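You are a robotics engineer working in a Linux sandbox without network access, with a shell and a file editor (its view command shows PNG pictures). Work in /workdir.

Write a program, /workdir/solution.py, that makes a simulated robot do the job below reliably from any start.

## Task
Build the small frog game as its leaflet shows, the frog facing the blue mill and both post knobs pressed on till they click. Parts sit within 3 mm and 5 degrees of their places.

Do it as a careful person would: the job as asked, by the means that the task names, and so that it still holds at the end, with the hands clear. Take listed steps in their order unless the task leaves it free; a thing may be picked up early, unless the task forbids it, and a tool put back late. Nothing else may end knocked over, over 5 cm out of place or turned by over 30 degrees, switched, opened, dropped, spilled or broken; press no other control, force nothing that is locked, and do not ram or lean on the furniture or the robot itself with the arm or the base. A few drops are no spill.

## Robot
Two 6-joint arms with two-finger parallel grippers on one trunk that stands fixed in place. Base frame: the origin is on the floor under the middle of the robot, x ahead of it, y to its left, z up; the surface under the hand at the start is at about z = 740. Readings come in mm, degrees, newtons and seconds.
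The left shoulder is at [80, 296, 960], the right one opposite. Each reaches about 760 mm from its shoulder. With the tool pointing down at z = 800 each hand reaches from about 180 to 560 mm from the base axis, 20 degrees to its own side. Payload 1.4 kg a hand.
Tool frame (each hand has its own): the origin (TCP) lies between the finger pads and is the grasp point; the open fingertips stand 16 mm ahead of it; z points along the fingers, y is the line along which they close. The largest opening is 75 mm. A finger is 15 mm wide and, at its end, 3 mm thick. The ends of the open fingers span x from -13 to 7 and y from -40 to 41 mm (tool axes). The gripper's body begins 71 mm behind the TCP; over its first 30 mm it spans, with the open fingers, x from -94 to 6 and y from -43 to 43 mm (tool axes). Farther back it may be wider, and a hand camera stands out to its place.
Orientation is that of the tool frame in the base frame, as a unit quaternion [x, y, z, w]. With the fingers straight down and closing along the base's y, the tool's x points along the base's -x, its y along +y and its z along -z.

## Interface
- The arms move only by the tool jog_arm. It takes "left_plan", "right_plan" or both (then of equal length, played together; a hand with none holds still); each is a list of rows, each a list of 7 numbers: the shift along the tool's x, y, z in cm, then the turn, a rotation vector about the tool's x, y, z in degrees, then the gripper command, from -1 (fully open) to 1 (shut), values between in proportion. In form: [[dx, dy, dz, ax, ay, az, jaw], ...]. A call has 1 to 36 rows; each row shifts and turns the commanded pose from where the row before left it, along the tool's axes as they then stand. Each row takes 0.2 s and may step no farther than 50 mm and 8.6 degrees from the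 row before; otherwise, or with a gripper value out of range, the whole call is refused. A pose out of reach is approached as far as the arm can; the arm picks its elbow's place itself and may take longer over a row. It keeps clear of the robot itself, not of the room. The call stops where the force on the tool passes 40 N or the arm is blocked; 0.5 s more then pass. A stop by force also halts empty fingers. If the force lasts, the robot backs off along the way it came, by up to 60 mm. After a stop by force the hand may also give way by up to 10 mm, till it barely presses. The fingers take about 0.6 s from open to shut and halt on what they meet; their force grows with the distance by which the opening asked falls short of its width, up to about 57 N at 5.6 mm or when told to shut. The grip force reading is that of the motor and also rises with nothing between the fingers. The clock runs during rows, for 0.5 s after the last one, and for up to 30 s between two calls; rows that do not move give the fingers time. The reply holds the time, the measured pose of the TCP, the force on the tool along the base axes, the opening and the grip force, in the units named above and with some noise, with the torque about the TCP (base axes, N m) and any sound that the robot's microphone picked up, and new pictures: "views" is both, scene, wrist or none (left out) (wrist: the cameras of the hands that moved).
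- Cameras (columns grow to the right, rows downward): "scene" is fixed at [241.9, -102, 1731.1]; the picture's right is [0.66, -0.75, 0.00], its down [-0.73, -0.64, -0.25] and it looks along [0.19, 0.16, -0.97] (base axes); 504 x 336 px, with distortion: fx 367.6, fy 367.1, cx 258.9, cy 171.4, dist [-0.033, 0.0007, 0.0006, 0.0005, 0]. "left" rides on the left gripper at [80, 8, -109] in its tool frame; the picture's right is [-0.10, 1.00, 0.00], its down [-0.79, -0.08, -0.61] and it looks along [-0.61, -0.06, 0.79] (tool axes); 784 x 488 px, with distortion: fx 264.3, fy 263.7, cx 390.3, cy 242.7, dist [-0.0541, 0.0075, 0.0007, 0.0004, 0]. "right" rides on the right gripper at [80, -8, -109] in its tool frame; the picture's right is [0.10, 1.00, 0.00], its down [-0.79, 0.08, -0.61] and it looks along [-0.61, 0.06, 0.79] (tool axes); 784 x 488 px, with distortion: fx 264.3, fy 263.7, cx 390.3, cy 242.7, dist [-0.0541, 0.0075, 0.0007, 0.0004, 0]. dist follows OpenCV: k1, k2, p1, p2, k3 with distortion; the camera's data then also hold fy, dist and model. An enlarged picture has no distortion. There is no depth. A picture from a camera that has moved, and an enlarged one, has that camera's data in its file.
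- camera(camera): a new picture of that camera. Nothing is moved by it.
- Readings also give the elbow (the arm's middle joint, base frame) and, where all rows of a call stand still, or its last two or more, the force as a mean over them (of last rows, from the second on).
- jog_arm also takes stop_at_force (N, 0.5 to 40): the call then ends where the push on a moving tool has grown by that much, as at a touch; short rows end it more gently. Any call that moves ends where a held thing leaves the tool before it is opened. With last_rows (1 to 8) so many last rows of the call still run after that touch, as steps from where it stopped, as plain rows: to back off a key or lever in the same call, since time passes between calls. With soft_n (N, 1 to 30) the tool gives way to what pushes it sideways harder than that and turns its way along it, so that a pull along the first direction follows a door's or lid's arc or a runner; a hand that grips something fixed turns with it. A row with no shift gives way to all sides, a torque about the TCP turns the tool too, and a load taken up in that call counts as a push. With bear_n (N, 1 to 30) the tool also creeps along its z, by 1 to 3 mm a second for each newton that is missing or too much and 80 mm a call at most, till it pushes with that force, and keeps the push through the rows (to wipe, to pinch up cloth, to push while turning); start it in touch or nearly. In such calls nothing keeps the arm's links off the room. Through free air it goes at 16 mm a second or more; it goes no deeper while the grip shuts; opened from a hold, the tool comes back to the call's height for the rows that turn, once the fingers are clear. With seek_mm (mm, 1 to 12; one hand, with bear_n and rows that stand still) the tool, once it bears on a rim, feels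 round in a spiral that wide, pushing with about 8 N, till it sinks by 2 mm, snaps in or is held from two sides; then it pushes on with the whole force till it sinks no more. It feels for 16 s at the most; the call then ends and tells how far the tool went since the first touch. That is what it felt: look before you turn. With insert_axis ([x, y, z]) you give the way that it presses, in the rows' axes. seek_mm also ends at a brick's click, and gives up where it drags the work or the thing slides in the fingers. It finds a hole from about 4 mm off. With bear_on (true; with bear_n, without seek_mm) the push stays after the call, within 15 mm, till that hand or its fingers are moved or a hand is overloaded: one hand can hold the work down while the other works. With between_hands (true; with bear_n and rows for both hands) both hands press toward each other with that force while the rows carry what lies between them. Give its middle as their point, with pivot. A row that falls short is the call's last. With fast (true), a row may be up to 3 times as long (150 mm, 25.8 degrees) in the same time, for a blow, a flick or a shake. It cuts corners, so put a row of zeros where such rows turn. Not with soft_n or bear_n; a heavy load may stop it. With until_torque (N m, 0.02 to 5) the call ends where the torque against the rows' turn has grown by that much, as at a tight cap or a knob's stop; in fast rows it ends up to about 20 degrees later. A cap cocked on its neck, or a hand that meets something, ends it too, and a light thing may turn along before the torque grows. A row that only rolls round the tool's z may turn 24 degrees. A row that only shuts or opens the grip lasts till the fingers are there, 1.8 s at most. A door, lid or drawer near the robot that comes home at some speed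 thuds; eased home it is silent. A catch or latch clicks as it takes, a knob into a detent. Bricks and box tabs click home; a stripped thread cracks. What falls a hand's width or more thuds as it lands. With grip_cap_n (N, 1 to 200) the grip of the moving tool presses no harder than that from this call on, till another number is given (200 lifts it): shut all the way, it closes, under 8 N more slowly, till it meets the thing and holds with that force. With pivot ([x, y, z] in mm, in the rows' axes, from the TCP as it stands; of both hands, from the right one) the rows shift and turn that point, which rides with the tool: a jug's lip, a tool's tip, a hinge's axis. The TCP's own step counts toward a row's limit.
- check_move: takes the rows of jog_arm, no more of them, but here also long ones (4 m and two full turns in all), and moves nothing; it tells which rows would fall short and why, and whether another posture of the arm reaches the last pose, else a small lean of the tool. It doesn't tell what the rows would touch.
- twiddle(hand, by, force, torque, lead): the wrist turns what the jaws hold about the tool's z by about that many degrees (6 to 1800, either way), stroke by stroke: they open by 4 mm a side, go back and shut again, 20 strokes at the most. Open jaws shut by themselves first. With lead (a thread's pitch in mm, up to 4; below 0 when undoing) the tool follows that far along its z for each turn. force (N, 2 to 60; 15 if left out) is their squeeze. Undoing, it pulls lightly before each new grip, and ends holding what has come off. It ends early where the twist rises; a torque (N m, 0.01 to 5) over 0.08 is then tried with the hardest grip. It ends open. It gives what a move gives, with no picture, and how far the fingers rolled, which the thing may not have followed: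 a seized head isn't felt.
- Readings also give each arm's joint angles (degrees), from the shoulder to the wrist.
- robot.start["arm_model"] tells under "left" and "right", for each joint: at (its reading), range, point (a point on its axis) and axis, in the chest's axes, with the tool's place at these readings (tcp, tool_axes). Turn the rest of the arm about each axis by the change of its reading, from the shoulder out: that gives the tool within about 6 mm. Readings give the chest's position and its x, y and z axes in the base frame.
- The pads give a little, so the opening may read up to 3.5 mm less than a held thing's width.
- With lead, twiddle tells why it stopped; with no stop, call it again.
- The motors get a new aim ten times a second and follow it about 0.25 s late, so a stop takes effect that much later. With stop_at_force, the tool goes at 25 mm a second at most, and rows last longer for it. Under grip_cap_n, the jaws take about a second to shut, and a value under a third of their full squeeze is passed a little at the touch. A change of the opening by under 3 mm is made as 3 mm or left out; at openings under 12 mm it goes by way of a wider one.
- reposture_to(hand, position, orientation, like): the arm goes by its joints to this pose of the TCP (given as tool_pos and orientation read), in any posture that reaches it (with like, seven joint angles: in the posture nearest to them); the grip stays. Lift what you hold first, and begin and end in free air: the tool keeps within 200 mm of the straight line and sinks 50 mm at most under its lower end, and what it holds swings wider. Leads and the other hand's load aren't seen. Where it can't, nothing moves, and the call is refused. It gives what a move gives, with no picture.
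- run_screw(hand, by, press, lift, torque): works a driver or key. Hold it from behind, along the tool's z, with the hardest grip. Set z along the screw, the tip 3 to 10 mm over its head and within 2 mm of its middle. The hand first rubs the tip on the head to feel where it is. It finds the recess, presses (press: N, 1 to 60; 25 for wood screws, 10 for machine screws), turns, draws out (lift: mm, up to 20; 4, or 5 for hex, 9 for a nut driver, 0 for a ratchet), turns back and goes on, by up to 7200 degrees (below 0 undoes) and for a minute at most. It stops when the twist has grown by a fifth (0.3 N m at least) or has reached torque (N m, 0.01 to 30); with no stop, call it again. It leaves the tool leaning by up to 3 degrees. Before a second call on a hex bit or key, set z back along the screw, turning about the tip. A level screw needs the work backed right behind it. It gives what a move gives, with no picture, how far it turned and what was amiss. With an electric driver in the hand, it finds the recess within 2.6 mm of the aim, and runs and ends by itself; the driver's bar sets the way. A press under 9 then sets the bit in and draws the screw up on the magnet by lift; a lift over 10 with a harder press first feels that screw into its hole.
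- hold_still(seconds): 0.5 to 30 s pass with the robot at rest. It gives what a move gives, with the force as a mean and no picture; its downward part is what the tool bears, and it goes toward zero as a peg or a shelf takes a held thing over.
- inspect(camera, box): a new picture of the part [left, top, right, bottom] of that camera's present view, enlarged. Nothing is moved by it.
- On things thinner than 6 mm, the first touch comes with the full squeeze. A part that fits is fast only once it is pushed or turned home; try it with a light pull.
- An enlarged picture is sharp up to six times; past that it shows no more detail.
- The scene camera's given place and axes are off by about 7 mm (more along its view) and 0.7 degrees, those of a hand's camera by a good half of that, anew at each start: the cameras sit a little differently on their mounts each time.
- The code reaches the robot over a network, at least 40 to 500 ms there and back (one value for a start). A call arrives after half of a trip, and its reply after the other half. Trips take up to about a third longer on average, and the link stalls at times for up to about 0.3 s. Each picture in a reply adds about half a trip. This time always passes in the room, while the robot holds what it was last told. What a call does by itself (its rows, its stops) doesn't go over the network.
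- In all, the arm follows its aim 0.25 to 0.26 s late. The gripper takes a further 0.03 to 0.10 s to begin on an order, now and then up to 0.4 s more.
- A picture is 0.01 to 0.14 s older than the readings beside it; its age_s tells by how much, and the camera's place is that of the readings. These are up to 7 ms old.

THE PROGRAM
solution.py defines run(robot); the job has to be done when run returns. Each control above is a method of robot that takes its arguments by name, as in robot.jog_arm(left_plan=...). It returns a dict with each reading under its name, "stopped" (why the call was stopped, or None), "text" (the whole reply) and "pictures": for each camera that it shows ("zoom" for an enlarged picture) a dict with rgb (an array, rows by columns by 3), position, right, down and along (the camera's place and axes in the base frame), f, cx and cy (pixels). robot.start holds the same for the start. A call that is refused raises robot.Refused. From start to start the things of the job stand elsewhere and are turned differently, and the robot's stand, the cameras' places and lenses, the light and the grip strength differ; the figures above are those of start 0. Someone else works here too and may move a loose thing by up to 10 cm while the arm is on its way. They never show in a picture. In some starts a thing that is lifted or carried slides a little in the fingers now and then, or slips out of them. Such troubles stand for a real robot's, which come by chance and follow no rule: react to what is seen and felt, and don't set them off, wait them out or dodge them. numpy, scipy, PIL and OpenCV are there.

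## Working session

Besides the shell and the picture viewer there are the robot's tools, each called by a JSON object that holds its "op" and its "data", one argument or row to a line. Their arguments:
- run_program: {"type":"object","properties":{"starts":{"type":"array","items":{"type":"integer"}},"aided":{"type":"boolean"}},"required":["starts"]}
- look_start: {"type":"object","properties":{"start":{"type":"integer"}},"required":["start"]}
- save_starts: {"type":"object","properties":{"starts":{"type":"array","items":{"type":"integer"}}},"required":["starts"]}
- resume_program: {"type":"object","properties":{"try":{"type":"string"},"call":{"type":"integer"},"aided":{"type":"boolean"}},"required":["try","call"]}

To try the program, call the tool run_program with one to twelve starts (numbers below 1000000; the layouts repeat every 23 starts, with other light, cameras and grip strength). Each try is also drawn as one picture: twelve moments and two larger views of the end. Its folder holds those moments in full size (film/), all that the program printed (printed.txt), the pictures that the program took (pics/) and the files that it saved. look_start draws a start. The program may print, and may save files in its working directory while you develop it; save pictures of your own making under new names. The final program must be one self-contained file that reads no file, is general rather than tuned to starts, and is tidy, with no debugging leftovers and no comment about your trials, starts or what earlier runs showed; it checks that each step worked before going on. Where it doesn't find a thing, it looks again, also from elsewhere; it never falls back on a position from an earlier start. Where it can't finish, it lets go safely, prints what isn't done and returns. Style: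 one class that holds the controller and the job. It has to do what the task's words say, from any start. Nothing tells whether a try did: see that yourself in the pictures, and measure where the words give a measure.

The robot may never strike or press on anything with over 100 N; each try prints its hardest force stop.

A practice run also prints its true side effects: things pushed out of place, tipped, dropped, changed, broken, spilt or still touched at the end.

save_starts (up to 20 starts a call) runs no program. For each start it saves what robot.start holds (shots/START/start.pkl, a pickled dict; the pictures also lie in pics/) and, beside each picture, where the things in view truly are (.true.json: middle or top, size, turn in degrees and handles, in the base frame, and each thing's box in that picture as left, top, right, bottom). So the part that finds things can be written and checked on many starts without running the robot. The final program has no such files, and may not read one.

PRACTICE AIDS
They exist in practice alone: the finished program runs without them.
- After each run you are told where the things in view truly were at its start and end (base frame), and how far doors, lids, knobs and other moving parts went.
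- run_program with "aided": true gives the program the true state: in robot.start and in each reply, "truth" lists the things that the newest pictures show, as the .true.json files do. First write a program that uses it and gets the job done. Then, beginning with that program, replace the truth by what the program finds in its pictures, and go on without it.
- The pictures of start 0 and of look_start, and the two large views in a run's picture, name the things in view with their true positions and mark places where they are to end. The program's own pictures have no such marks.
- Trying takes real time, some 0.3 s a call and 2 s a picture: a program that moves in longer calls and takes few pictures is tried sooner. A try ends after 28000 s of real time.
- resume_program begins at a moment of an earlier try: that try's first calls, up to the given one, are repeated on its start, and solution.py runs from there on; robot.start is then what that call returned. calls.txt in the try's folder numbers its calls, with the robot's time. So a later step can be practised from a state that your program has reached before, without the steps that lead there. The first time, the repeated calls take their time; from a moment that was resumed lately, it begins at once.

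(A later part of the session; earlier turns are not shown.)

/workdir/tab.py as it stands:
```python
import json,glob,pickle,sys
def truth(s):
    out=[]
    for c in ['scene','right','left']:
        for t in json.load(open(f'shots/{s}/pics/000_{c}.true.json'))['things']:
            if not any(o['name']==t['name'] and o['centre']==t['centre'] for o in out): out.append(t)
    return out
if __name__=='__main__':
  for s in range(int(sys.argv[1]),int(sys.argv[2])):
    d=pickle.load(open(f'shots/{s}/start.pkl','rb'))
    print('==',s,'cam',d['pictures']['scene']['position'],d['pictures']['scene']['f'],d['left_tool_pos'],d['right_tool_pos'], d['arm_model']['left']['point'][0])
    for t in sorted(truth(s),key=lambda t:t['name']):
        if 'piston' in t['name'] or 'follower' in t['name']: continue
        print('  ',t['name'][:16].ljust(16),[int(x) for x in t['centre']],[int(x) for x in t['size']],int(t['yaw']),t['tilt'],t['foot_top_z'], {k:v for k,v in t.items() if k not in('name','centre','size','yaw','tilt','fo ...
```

```bash
cd /workdir && cat src/d_vision.py | sed -n 60,180p; cat dev/lib.py; cat dev/t21.py dev/t53.py dev/t55.py dev/t58.py
```

```text
    rgb = picture["rgb"].astype(np.float32) * np.float32(balance)
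    glare = (ramp(picture["rgb"].max(-1), 235.0, 252.0) * ramp(picture["rgb"].min(-1), 170.0, 200.0))[..., None]
    rgb = np.float32(rgb + glare * (rgb[..., 1:2] * (1.03, 1.0, 0.82) - rgb))
    axes = np.c_[picture["right"], picture["down"], picture["along"]]
    return Record(rgb=np.uint16(cv2.GaussianBlur(rgb, (0, 0), 0.6) / SHADE), size=np.array(rgb.shape[1::-1]),
                  focal=np.array([picture["f"], picture.get("fy", picture["f"])]),
                  centre=np.array([picture["cx"], picture["cy"]]), dist=picture.get("dist"), wobble=WOBBLE,
                  camera=pose(picture["position"], Rotation.from_matrix(axes).as_matrix()))


def tied(view, seen, at):
    """The view, with its camera moved so that what it shows at the pose seen comes to lie at the other pose."""
    return Record(**{**vars(view), "camera": at @ inverse(seen) @ view.camera, "wobble": 0.4})


def visible_outline(view, model, at, others, count):
    """About so many outline points of the model, which lies at that pose in the camera's frame."""
    eye = inverse(at)[:3, 3]
    pixel = max(norm(eye - model.middle) - model.radius / 2, 40) / view.focal[0]
    line = outline(model, eye, max(2 * pixel, 16 * model.radius / count))
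    line.points, line.across = carry(at, line.points), line.across @ at[:3, :3].T
    keep = (line.points[:, 2] > 25) & within(view, project(view, line.points), 3)
    for other, other_at in others:
        back = inverse(other_at)
        keep[keep] = ~hidden(other, back[:3, 3], carry(back, line.points[keep]))
    return Record(**{key: value[keep] for key, value in vars(line).items()})


def find_edges(view, line, reach, inward):
    """For each outline point, the three best edges of the picture across it, within reach pixels.

    inward is what an edge counts that has the model's colour on both sides, or a dull colour for cream in the shade.
    """
    pixels = project(view, line.points)
    along = project(view, line.points + 0.05 * unit(np.cross(line.points, line.across))) - pixels
    normals = unit(along[:, ::-1] * (1, -1))
    normals *= np.sign((normals * (project(view, line.points + 0.05 * line.across) - pixels)).sum(1))[:, None]
    stride = max(0.5, reach / 16)
    side = int(np.ceil(2.0 / stride))
    steps = np.arange(-int(reach / stride) - side - 1, int(reach / stride) + side + 2) * stride
    track = pixels[:, None] + steps[None, :, None] * normals[:, None]
    profile = sum(sample(view.rgb, track + k * unit(along)[:, None]) * SHADE for k in (-1, 0, 1)) / 3
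    slope = ndimage.gaussian_filter1d(profile, max(0.7, 0.6 / stride), axis=1, order=1, mode="nearest")
    slope = np.sqrt((slope ** 2).sum(2) + 2 * slope.var(2) * 3)[:, side:-side]
    inner, outer = profile[:, :-2 * side], profile[:, 2 * side:]
    contrast = np.log(outer + 12) - np.log(inner + 12)
    strength = np.sqrt((contrast ** 2).mean(2) + 3 * contrast.var(2))
    rows = np.arange(len(pixels))
    like_in = likeness(inner)
    like_in[..., CREAM] = np.maximum(like_in[..., CREAM], inward * (1 - like_in[..., :CREAM].max(-1)))
    like_in, like_out = like_in[rows, :, line.colour], likeness(outer)[rows, :, line.colour]
    kind = line.kind[:, None]
    fits = np.where(kind == 1, like_in * (1 - (1 - inward) * like_out), np.where(
        kind == 2, like_in * (contrast.mean(2) < 0), inward * np.minimum(like_in, like_out)))
    weight = (strength ** 2 / (strength ** 2 + 0.12 ** 2) * (0.1 * inward + fits))[:, 1:-1]
    before, here, after = slope[:, :-2], slope[:, 1:-1], slope[:, 2:]
    weight *= (here > before) & (here >= after) & (here > 0.25 * ndimage.maximum_filter1d(here, 2 * side + 1, axis=1))
    places = steps[side + 1:-side - 1] + stride * np.clip(0.5 * (after - before) / (2 * here - before - after + 1e-6), -0.5, 0.5)
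    best = np.argsort(-weight, 1)[:, :3]
    return Record(pixels=pixels, normals=normals, places=np.take_along_axis(places, best, 1),
                  weights=np.take_along_axis(weight, best, 1))


def match_edges(view, points, edges, origin, swell, spread):
    """Misses (pixels), weights and the misses' slopes with respect to a shift and turn about the origin."""
    pixels = project(view, points)
    misses = edges.places - (((pixels - edges.pixels) * edges.normals).sum(1) + swell)[:, None]
    weights = edges.weights / (1 + (misses / spread) ** 2) ** 2
    pick = np.arange(len(points)), weights.argmax(1)
    slopes = np.stack([((project(view, points + 0.01 * axis) - pixels) * edges.normals).sum(1) * 100 for axis in (X, Y, Z)], 1)
    return misses[pick], weights[pick], np.c_[slopes, np.radians(np.cross(points - origin, slopes))]


def fit(model, start, sights, slack, doubt=(30.0, 20.0), count=500, by_last=False):
    """Refines the model's pose on the edges in the sights, each (view, camera's pose, other models and poses).

    slack is how far (mm) the start may be off; doubt is how firmly it is kept (mm and degrees, or a
    6 x 6 information matrix). The model may be a little too stout or slim, and each of several cameras a little
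    out of place; by_last takes the last one's place for exact. The result tells how well the outline matched.
    """
    size = 7 + 3 * len(sights)
    exact = [(by_last or len(sights) == 1) and norm(camera[:3, 3] - sights[-1][1][:3, 3]) < 0.5 for _, camera, _ in sights]
    prior = np.diag(np.r_[np.ones(6), ROUGH, np.repeat(np.where(exact, 1e-3, [view.wobble for view, _, _ in sights]), 3)] ** -2.0)
    prior[:6, :6] = np.diag(np.repeat(doubt, 3) ** -2.0) if np.ndim(doubt) == 1 else doubt
    middle = pose(model.middle)
    at, swell, nudges = start @ middle, 0.0, np.zeros((len(sights), 3))
    finest = min(norm(at[:3, 3] - camera[:3, 3]) / view.focal[0] for view, camera, _ in sights)
    rounds = [slack * 0.45 ** k for k in range(8) if slack * 0.45 ** k > 3 * finest] + [3 * finest]
    for reach in rounds:
        found = []
        for k, (view, camera, others) in enumerate(sights):
            back = inverse(camera)
            here = back @ pose(nudges[k]) @ at
            line = visible_outline(view, model, here @ inverse(middle), [(m, back @ p) for m, p in others],
                                   count if reach == rounds[-1] else count // 2)
            if len(line.points) > 3:
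                scale = view.focal[0] / norm(here[:3, 3])
                edges = find_edges(view, line, max(3.0, reach * scale), 0.4 - 0.35 * ramp(reach, 1.0, 3.0))
                found.append((k, view, back, carry(inverse(here), line.points), edges, scale, line.kind > 0))
        if not found:
            return Record(pose=start, score=0.0, share=0.0, points=0)
        for narrow in (0.6, 0.45, 0.3, 0.22):
            information, pull, matched, total = np.zeros((size, size)), np.zeros(size), 0.0, 0
            for k, view, back, points, edges, scale, contour in found:
                here, spread = back @ pose(nudges[k]) @ at, max(3.0, reach * scale) * narrow
                misses, weights, slopes = match_edges(view, carry(here, points), edges, here[:3, 3], swell * scale * contour, spread)
                slopes = (slopes.reshape(-1, 2, 3) @ back[:3, :3]).reshape(-1, 6)
                slopes = np.c_[slopes, scale * contour, np.kron(np.eye(len(sights))[k], slopes[:, :3])]
                trust = weights / (spread ** 2 + (ROUGH * scale) ** 2) * min(0.5, 40 / len(points))
                information += slopes.T @ (slopes * trust[:, None])
                pull += slopes.T @ (misses * trust)
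                matched += np.minimum(2.5 * weights, 1)[contour].sum()
                total += contour.sum()
            step = np.linalg.solve(information + prior, pull + prior @ np.r_[offset(at, start @ middle), -swell, -nudges.ravel()])
            at, swell, nudges = moved(at, step[:6]), swell + step[6], nudges + step[7:].reshape(-1, 3)
    return Record(pose=at @ inverse(middle), score=matched, share=matched / max(total, 1), points=total)


def best_fit(model, starts, *how):
    """The fit, from one of the starts, that matches the most edges."""
    return max((fit(model, start, *how) for start in starts), key=lambda result: result.score)
import sys,glob,pickle,json,time,os
os.chdir('/workdir'); sys.path.insert(0,'/workdir')
for f in sorted(glob.glob('src/*.py')):
    if not os.path.basename(f)[0]>'g': exec(compile(open(f).read(),f,'exec'))
if glob.glob('src/h*.py'): exec(compile('\n\n'.join(open(f).read() for f in sorted(glob.glob('src/[g-z]*.py'))),'robot','exec'))
np.set_printoptions(precision=2, suppress=True, linewidth=190)
def overlay(view,items,hand=[]):
    im=np.clip(view.rgb*SHADE,0,255).astype(np.uint8).copy()
    for m,at in items:
        l=visible_outline(view,m,at,[(a,b) for a,b in items if b is not at]+hand,1500); u=project(view,l.points)
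        for (x,y),k in zip(u,l.kind): cv2.circle(im,(int(x*16),int(y*16)),8,[(0,255,255),(255,255,255),(255,128,255)][k],-1,cv2.LINE_AA,4)
    return im
def tiles(ims,cols,size,name='pics/b.png'):
    ims=[cv2.resize(np.uint8(np.clip(i,0,255)),size,interpolation=cv2.INTER_AREA) for i in ims]
    while len(ims)%cols: ims.append(ims[0]*0)
    cv2.imwrite(name,np.vstack([np.hstack(ims[k:k+cols]) for k in range(0,len(ims),cols)])[...,::-1])
def load_survey(path):
    D=pickle.load(open(path+'/survey.pkl','rb')); st=pickle.load(open(path+'/log.pkl','rb'))[0]; bal={}
    for h in HANDS: bal[h]=grey_balance(make_view(st['pictures'][h]),pose(st[h+'_tool_pos'],Rotation.from_quat(st[h+'_orientation']).as_matrix()))
    def un(d):
        v=Record(**d); v.rgb=make_view(dict(st['pictures']['left'],rgb=d['rgb']),bal[d['arm']]).rgb; v.hand=[(gripper(75),inverse(d['mount']))]; v.free=1-sheet(v,*v.hand[0],3); return v
    D['views']=[un(d) for d in D['views']]; D['zooms']=[(k,un(d)) for k,d in D['zooms']]; D['start']=st; return D
PAL=np.array([(0,255,0),(255,0,0),(255,255,0),(0,0,255),(255,255,255),(110,60,20)])
def unpack(d):
    v=Record(**{'wobble':2.0,**d}); v.other_hand=[(gripper(g_),t_) for g_,t_ in d.get('oh',[])]; v.rgb=make_view(dict(rgb=d['raw'] if d['raw'].ndim==3 else cv2.imdecode(d['raw'],1)[...,::-1],right=X,down=Y,along=Z,f=1,cx=0,cy=0,position=0*Z),d['balance']).rgb
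    v.hand=[(gripper(round(d['gap'])),inverse(d['mount']))]; v.free=1-sheet(v,*v.hand[0],3); return v
def rundir(run): return f'runs/{run}' if os.path.isdir(f'runs/{run}') else glob.glob(f'runs/{run}*')[0]
@functools.lru_cache(2)
def shots(run):
    out=[]
    for f in sorted(glob.glob(rundir(run)+'/shots*.pkl')):
        f=open(f,'rb')
        while f.peek(1):
            d=pickle.load(f); out+=d if isinstance(d,list) else [d]
    return out
def log(run): return pickle.load(open(rundir(run)+'/log.pkl','rb'))
def drawn(d,things=None,label=True):
    v=unpack(d); im=overlay(v,[(KIT[k],inverse(v.camera)@p) for k,p in (d['things'] if things is None else things)],v.hand)
    if label: cv2.putText(im,str(d['call']),(8,40),0,1.3,(255,255,255),3)
    return im
def replay(run,upto=99):
    st,L=log(run); S=shots(run); g=FrogGame(Record(start=st)); V=[]
    for d in [d for d in S if d['dist'] is not None][2:upto]:
        v=unpack(d); a=v.arm=g.arms[d['arm']]; a.view=v
        if not any(w.arm is a for w in V): a.mount=d['mount']
        v.camera=g.camera(a,v.joints); V.append(v); yield g,v
def desc(p): return '(%.1f %.1f %.1f y%.1f t%.1f)'%(*p[:3,3],np.degrees(np.arctan2(p[1,0],p[0,0])),np.degrees(np.arccos(np.clip(p[2,2],-1,1))))
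def state(run,call=None):
    d=rundir(run); f=sorted(glob.glob(d+'/state_*.pkl')); f=f[-1] if call is None else d+'/state_%03d.pkl'%call
    g=FrogGame(Record(start=log(run)[0])); D=pickle.load(open(f,'rb'))
    for h,a in D.pop('arms').items(): vars(g.arms[h]).update(a)
    g.things=[Record(model=KIT[t['kind']],**t) for t in D.pop('things')]; g.base=[t for t in g.things if t.kind=='base'][0]
    for h,i in D.pop('holds',{}).items(): g.arms[h].held=g.things[i]
    vars(g).update(D)
    for a in g.arms.values(): a.lookouts=np.zeros((0,6)) if a.lookouts is None else a.lookouts
    return g
def shot(run,call):
    d=[d for d in shots(run) if d['call']==call][0]; v=unpack(d); v.things=d['things']; return v
def thing_in(v,kind,k=None):
    c=[i for i,(kk,p) in enumerate(v.things) if kk==kind]
    i=c[k] if k is not None else min(c,key=lambda i:norm(project(v,carry(inverse(v.camera)@v.things[i][1],KIT[kind].middle))-v.size/2))
    return v.things[i][1],(v,v.camera,[(m,v.camera@a) for m,a in v.hand]+[(KIT[kk],p) for j,(kk,p) in enumerate(v.things) if j!=i])
def crop(v,kind,at,size=480,draw=True,r=1.0):
    m=KIT[kind]; a=inverse(v.camera)@at; im=overlay(v,[(m,a)] if draw else [],v.hand); u=project(v,carry(a,m.corners)); c=(u.min(0)+u.max(0))/2; h=(u.max(0)-u.min(0)).max()/2*r+12
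    s=size/2/h; return cv2.warpAffine(im,np.array([[s,0,size/2-s*c[0]],[0,s,size/2-s*c[1]]]),(size,size),flags=cv2.INTER_CUBIC)

def moves(run,a,b):
    st,L=log(run); prev={}
    for i,(n,k,o,aim) in enumerate(L):
        for h in HANDS:
            if h+'_tool_pos' in o and (h+'_plan' in k or k.get('hand')==h):
                rd=pose(o[h+'_tool_pos'],Rotation.from_quat(o[h+'_orientation']).as_matrix()); j=joints_for(h,rd)
                if a<=i+1<=b: print(i+1,h[0],len(k.get(h+'_plan',[])),j,'d',j-prev.get(h,j),'aim-',joints_for(h,aim[h])-j,o[h+'_ft_force'],o['stopped'] or '')
                prev[h]=j
exec(open('dev/lib.py').read())
from tab import truth
NAMES={'small frog game base':'base','brass frog':'frog','blue mill':'mill','yellow bridge':'bridge','sloping side board':'side board','lettered back board':'back board','top rail':'rail','yellow sun':'sun','post knob':'knob','board holder':'board holder','peg holder':'peg holder'}
class R:
    def __init__(s,st): s.start=pickle.load(open(f'shots/{st}/start.pkl','rb'))
def world(st):
    g=FrogGame(R(st))
    for t in truth(st):
        k=NAMES.get(t['name'])
        if not k: continue
        m=KIT[k]; ax=turn(t['yaw']*Z)
        if (t['tilt'] or 0)>80: ax=ax@(turn(90*Y) if k=='bridge' and t['centre'][2]>755 else turn((-90 if st%23==16 else 90)*X))
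        at=pose(t['centre'],ax)@pose(-m.middle); th=g.add(k,settled(m,at) if t['centre'][2]<785 else at)
        if k=='base': g.base=th; th.pose=levelled(at)
    G=table_grid(4.); feet=np.vstack([carry(t.pose,t.model.corners) for t in g.things]); g.bare=((G[...,:2]>feet[:,:2].min(0))&(G[...,:2]<feet[:,:2].max(0))).all(-1)&(G[...,0]<g.base.pose[0,3]+150)
    return g
def show(g,m):
    T=(m.goal if m.seat is None else g.base.pose@m.goal)@m.grip.pose
    return '%s%s w%d c%.1f t%d/%d%s'%(m.thing.kind[:4],m.arm.name[0].upper(),m.grip.width,m.cost,np.degrees(np.arccos(-0.99999*(m.start@m.grip.pose)[2,2])),np.degrees(np.arccos(-0.99999*T[2,2])),'' if m.seat is not None else ' >(%d,%d,%d)'%(*m.goal[:2,3],np.degrees(np.arccos(np.clip(m.goal[2,2],-1,1)))))
if __name__=='__main__':
  for st in map(int,sys.argv[1:]):
    g=world(st); out=[]; t0=time.time()
    def fetch(things,aside=False,coming=()):
        ms=[m for m in (g.plan(t,aside,coming) for t in things) if m]
        if not ms: raise Trouble('no plan '+things[0].kind)
        m=min(ms,key=lambda m:m.cost); out.append('aside '*aside+show(g,m)); m.thing.pose,m.thing.seat=(m.goal if m.seat is None else g.base.pose@m.goal),m.seat
    def pull(shift): g.hook_for(shift); out.append('PULL %d'%norm(shift)); g.move_base(pose(shift)@g.base.pose); g.pulled+=norm(shift)
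    g.fetch,g.pull_base=fetch,pull
    for _ in range(40):
        if not g.to_do(): break
        try: g.step()
        except Trouble as e:
            if g.setbacks<2: g.setbacks+=1; out.append("Fail "+str(e)); continue
            g.setbacks=0
            out.append('FAIL '+str(e)); kind=g.to_do()[0]; th=g.loose(kind)[0]; th.seat=g.free_seats(kind)[0]; th.pose=g.base.pose@th.model.seats[th.seat]
    print(st,'%.0fs'%(time.time()-t0),len(out),' | '.join(o for o in out if '>' in o or o[0] in 'PF' or float(o.split(' c')[1].split()[0])>3.5),flush=True)
exec(open('dev/lib.py').read())
import re
kind=sys.argv[1]; m=KIT[kind]; mid=pose(m.middle)
TW={'bridge':[0*X,180*X,90*Y,-90*Y],'knob':[0*X,180*X,90*X,90*Y],'sun':[0*X,180*X,90*Y,-90*Y]}[kind]
ims=[]
for run in sys.argv[2:]:
    S=shots(run)
    for l in open(rundir(run)+'/notes.txt'):
        if 'PICK '+kind in l:
            c=int(l.split()[2]); Zs=[d for d in S if d['call']>c and d['dist'] is None and not d['held']][:2]
            if len(Zs)<2 or Zs[1]['call']>c+9: continue
            Vs=[shot(run,d['call']) for d in Zs]; at,_=thing_in(Vs[1],kind); sights=[thing_in(v,kind)[1] for v in Vs]
            covers=[(KIT[k],p) for k,p in Vs[1].things if p is not at and KIT[k].colour_of==m.colour_of]
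            blobs=[blob_at(s,m.colour_of,carry(at,m.middle),44,covers) for s in sights]
            out=[]
            for t in TW:
                r=fit(m,at@mid@spin(t)@inverse(mid),sights,5,STANDING,800,True); out.append('%3d %.2f %.2f'%(r.score,r.share,np.mean([overlap(m,r.pose,b) for b in blobs])))
            print(run,c,' | '.join(out),l.split()[8:10]); ims+=[crop(v,kind,at,240) for v in Vs]
tiles(ims[:32],8,(240,240))
exec(open('dev/lib.py').read())
def jac(h,q,point):
    fr=np.stack(chain(h,q)); ax=(fr[:6,:3,:3]@AXES[...,None])[...,0]; return np.c_[np.cross(ax,point-fr[:6,:3,3])/1000,ax]
for run in sys.argv[1:]:
  st,L=log(run)
  for i,(n,k,o,a) in enumerate(L):
    if o.get('heard')=='snap':
        h=[x for x in HANDS if x+'_plan' in k][0]; D=[];T=[]
        for j in range(i-8,i):
            n,k,o,a=L[j]
            if n!='jog_arm': continue
            rd=pose(o[h+'_tool_pos'],Rotation.from_quat(o[h+'_orientation']).as_matrix()); q=joints_for(h,rd)
            D.append(joints_for(h,a[h])-q); T.append(-jac(h,q,rd[:3,3])@np.r_[o[h+'_ft_force'],o[h+'_moment']])
        D,T=np.array(D),np.array(T)
        print(run,h[0],'q',q.round(),'dq',D[-1].round(1),'tau',T[-1].round(1),'deg/Nm',(D*T).sum(0)/(T*T).sum(0),'M',o[h+'_moment'],'tilt %.0f'%np.degrees(np.arccos(-rd[2,2])))
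# exhaustive in-hand search against the logged pose
exec(open('dev/lib.py').read())
kinds=sys.argv[1].split(',')
for run in sys.argv[2:]:
    S=shots(run); last=-9
    for i,d in enumerate(S[:-1]):
        if d['held'] in kinds and d['dist'] is None and not(S[i-1]['held'] and S[i-2]['held'] and S[i-3]['held']):
            kind=d['held']; m=KIT[kind]; v=shot(run,d['call']); tool=v.camera@v.hand[0][1]
            c=[j for j,(k,p) in enumerate(v.things) if k==kind]; k=int(np.argmin([norm(carry(v.things[j][1],m.middle)-tool[:3,3]) for j in c]))
            at,s=thing_in(v,kind,k)
            if not S[i-1]['held']: continue
            axes=block_diag(tool[:3,:3],tool[:3,:3]); doubt=axes@np.diag(np.array([2.5,1.2,2.5,2.5,4,2.5])**-2)@axes.T
            r0=fit(m,at,[s],3,doubt,900,True); grip=inverse(tool)@at; mid=pose(carry(grip,m.middle)); ray=unit(mid[:3,3]-(inverse(tool)@v.camera)[:3,3])
            R=[(fit(m,tool@pose(z*ray)@mid@spin(a*Y)@inverse(mid)@grip,[s],3,doubt,900,True),a,z) for a in (-14,-7,0,7,14) for z in (-5,0,5)]
            r,a,z=max(R,key=lambda x:x[0].score*x[0].share)
            print(run[-7:],d['call'],kind,'gap%.0f'%d['gap'],'%d %.2f -> %d %.2f'%(r0.score,r0.share,r.score,r.share),a,z,offset(inverse(tool)@r0.pose@pose(m.middle),inverse(tool)@r.pose@pose(m.middle)).round(1))
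```

```bash
cd /workdir && export OMP_NUM_THREADS=1; grep -n -A8 PULL runs/037_start18/notes.txt | head -40; (python3 dev/t21.py 0 11 14 18 > /tmp/a.txt &  python3 dev/t21.py 19 20 22 16 > /tmp/b.txt; wait); cat /tmp/a.txt /tmp/b.txt
```

```text
302:== PULL call 591 (array([-90.,  -0.,  -0.]),)
303-pull 97.0 31.40713036590489 [6.8, -1.0, 0.0]
304-pull 128.4071303659049 13.203364702944327 [7.1, 0.9, 2.0]
305-pull 141.61049506884922 4.270910338922647 [6.6, 1.4, 2.5]
306-base moved [73.6  6.3  0.2 -0.   0.2  6.9]
307-== call 603 t=1240 cpu=448 PICK side board left w8 d4 sq1 c0.4 tilt 16 from (556 190 749 y17 t0) to 1
308-confirm side board 0.87 160 [ 1.1  0.4 -0.5 -0.5  0.1 -0.1]
309-confirm side board 0.85 318 [ 0.1 -0.3 -0.3  0.2 -0.3  0.1]
310-gripped side board 8.0 7.1 1.7
0 132s 15 bridL w12 c7.4 t42/48 >(300,264,0) | bridR w18 c8.6 t20/20 >(308,-244,0) | aside sunL w10 c9.7 t32/32 >(580,304,0) | backL w8 c7.3 t48/48 | knobL w23 c11.9 t40/40 >(296,196,0)
11 106s 16 millR w37 c11.4 t30/30 >(336,-244,0) | aside railL w24 c10.1 t0/0 >(324,172,0) | PULL 42 | backL w8 c4.3 t56/56 | Fail no plan sun | Fail no plan sun | FAIL no plan sun
14 29s 15 aside millR w31 c15.0 t40/40 >(428,-168,0) | frogR w38 c6.4 t0/0 >(371,-238,0) | aside railR w24 c15.5 t16/16 >(464,-152,0) | PULL 28 | backL w8 c5.2 t56/56 | railL w24 c5.6 t32/32
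18 46s 16 bridR w46 c16.7 t10/10 >(527,-216,89) | bridR w46 c11.4 t34/56 >(432,-232,0) | aside railR w24 c13.4 t0/0 >(536,-232,0) | PULL 90 | aside sunL w40 c12.6 t54/54 >(500,320,0) | backL w8 c4.5 t56/56 | railR w24 c8.2 t48/48
19 110s 13 PULL 28 | backL w8 c4.0 t56/56 | railL w24 c8.3 t40/40 | knobL w23 c6.1 t48/48 | sunR w16 c10.8 t50/50 >(308,220,0)
20 60s 18 aside bridR w12 c6.0 t0/0 >(304,-168,0) | aside railR w24 c11.7 t0/0 >(412,-328,0) | PULL 28 | bridR w24 c10.6 t28/28 >(320,-124,0) | sideL w8 c5.7 t16/16 >(320,-112,0) | backR w8 c6.4 t56/56 | railR w24 c10.2 t0/0 >(312,-228,0) | railR w24 c4.0 t32/32 | sunR w40 c10.2 t53/53 >(500,-344,0)
22 69s 15 bridR w12 c7.0 t32/32 >(312,-404,0) | bridR w18 c24.1 t6/6 >(443,-373,89) | bridR w46 c9.1 t34/56 >(488,-404,0) | PULL 28
16 29s 14 bridR w64 c31.6 t15/15 >(465,-324,89) | bridR w46 c9.3 t42/48 >(448,-384,0) | sideL w8 c5.8 t8/8 >(320,124,0)
```

```bash
cd /workdir && python3 - <<'P'
import cv2,numpy as np,glob
ims=[cv2.resize(cv2.imread(glob.glob(f'shots/{s}/pics/*scene.png')[0])[40:300,90:430],(600,459),interpolation=cv2.INTER_CUBIC) for s in (0,11,14,18,20,22)]
cv2.imwrite('pics/b.png',np.vstack([np.hstack(ims[:3]),np.hstack(ims[3:])]))
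P
```

```text
(no output)
```

View /workdir/pics/b.png

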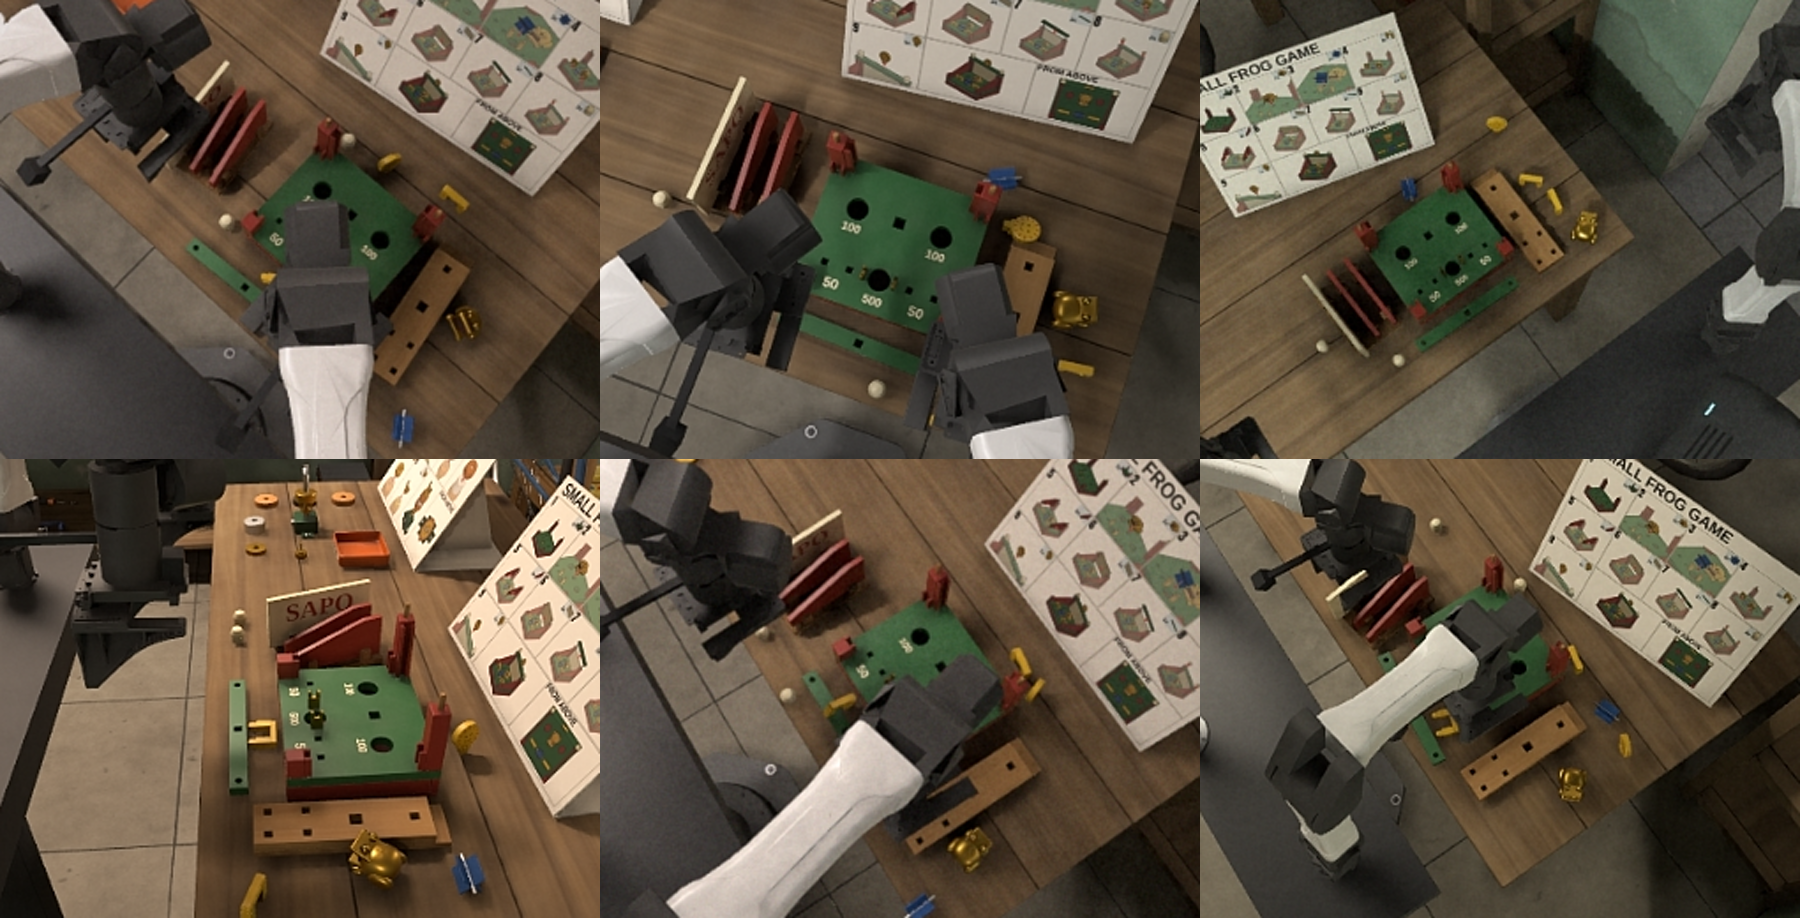

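```bash
cd /workdir && export OMP_NUM_THREADS=1; cp -r src /tmp/src_037; cat runs/03[67]_*/notes.txt | grep '^gripped' | awk '{k=$2" "($3=="board"?$4:$3); g=($3=="board"?$5:$4); a[k]=a[k]" "g} END{for(k in a) print k":"a[k]}' | sort; cat runs/03[67]_*/notes.txt | grep '^confirm' | awk '{k=$2; g=($3=="board"?$4:$3); if(g<0.6) a[k]=a[k]" "g; n[k]++} END{for(k in n) print k, n[k]":"a[k]}' | sort; cat dev/t57.py; grep -B3 -A3 -m3 'does not reach' runs/037_start21/notes.txt
```

```text
back 8.0: 7.2 7.2 7.0 7.4 7.4 7.0 7.3 7.0 7.4 7.4
bridge 12.0: 11.2 11.2 11.2 11.0 11.1 10.7 11.0 6.3 6.3 6.7 10.4 11.0 11.0 11.5 11.5 11.5 11.5 11.2 11.2 11.2 11.2 6.5 0.0 11.2 11.2 11.2 11.1 11.3 11.5 11.5 11.1 11.2 11.2 11.2 11.2
bridge 46.0: 45.2 45.0 45.2 45.1 0.0 45.1 45.1 45.3
frog 38.5: 37.4 37.4 37.4 37.4 37.4 37.4 37.4 37.4 37.5 37.5 37.7 37.5 37.6 37.6
knob 23.0: 21.1 21.3 20.6 20.6 20.7 20.7 20.7 20.7 21.1 20.7 20.8 19.7 20.8 20.8
knob 29.0: 20.7
mill 25.4: 24.3 24.1 24.1 24.1 24.1 24.0 24.1 24.5 24.1
mill 54.0: 52.9 52.7
rail 24.0: 23.4 23.3 23.3 23.3 23.3 23.3 23.1 23.5 23.2
side 8.0: 7.0 7.0 7.1 7.1 7.0 7.0 7.0 7.0 7.0 7.0 7.0 7.1 7.1 7.1 7.0 7.0 7.0 7.0 7.0 7.1 7.1 7.3 7.3
sun 10.2: 9.1 9.2 9.2 9.2
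sun 16.2: 9.2
sun 40.0: 38.4 38.1
back 23: 0.45 0.56
bridge 109: 0.54 0.06 0.54 0.58 0.56 0.56 0.58 0.53 0.59 0.29 0.47 0.58 0.4 0.55 0.5 0.52 0.29 0.49 0.54 0.57 0.56 0.51 0.54 0.23 0.13 0.32 0.47 0.57
frog 31: 0.49 0.47 0.45 0.45 0.57 0.49 0.52 0.44 0.44 0.48 0.48 0.5 0.52 0.43 0.42 0.27 0.25 0.33 0.33 0.46 0.45 0.45 0.35 0.29 0.39 0.37 0.46 0.43 0.54 0.46 0.46
knob 31: 0.58 0.55 0.52 0.46 0.59 0.46 0.43 0.59 0.59 0.48
mill 22:
rail 20:
side 50:
sun 14: 0.59 0.55
exec(open('dev/lib.py').read())
for g,v in replay(sys.argv[1],22):
    n=len(g.sightings); at=g.find_base(v); g.calibrate(v)
    if at is not None:
        r=fit(KIT['base'],at,[g.sight(v,g.base)],2); print(v.call,n,v.arm.name[0],desc(at),r.points,round(r.share,2),round(g.misfit),g.base_moves)
watch 0.49 [ 354.7 -125.  1114. ]
  in hand 0.81 468 [ 0.   0.1 -0.2  0.  -0.1 -0.1]
hover back board [-2.2  3.9 97.7 -0.1  0.5  0.4] 4.76
Setback: the left arm does not reach
   (call 403)
  -- put, call 403
  in hand 0.93 233 [-0.2 -0.1  0.1  0.1 -0.   0. ]
--
  push 3.5 [-0.7 -3.  88.4 -0.8 -0.4 -0.6] [5.7, -1.9, 4.4] False
  in hand 0.74 479 [-0.1 -0.1  0.4 -0.  -0.3  0.1]
hover back board [  0.2  -2.7 101.1  -0.7  -0.8  -0.4] 2.82
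Setback: the left arm does not reach
   (call 421)
  -- put, call 421
  in hand 0.93 233 [-0.5 -0.   0.4  0.  -0.1 -0. ]
watch 0.47 [ 354.7 -125.  1114. ]
  in hand 0.76 471 [ 0.8  0.  -0.3 -0.   0.3  0.1]
hover back board [  2.4   0.9 103.5  -0.3  -1.3   0. ] 2.55
Setback: the left arm does not reach
   (call 428)
  -- put, call 428
  in hand 0.92 233 [-0.8 -0.   0.2  0.1 -0.3 -0.1]
```

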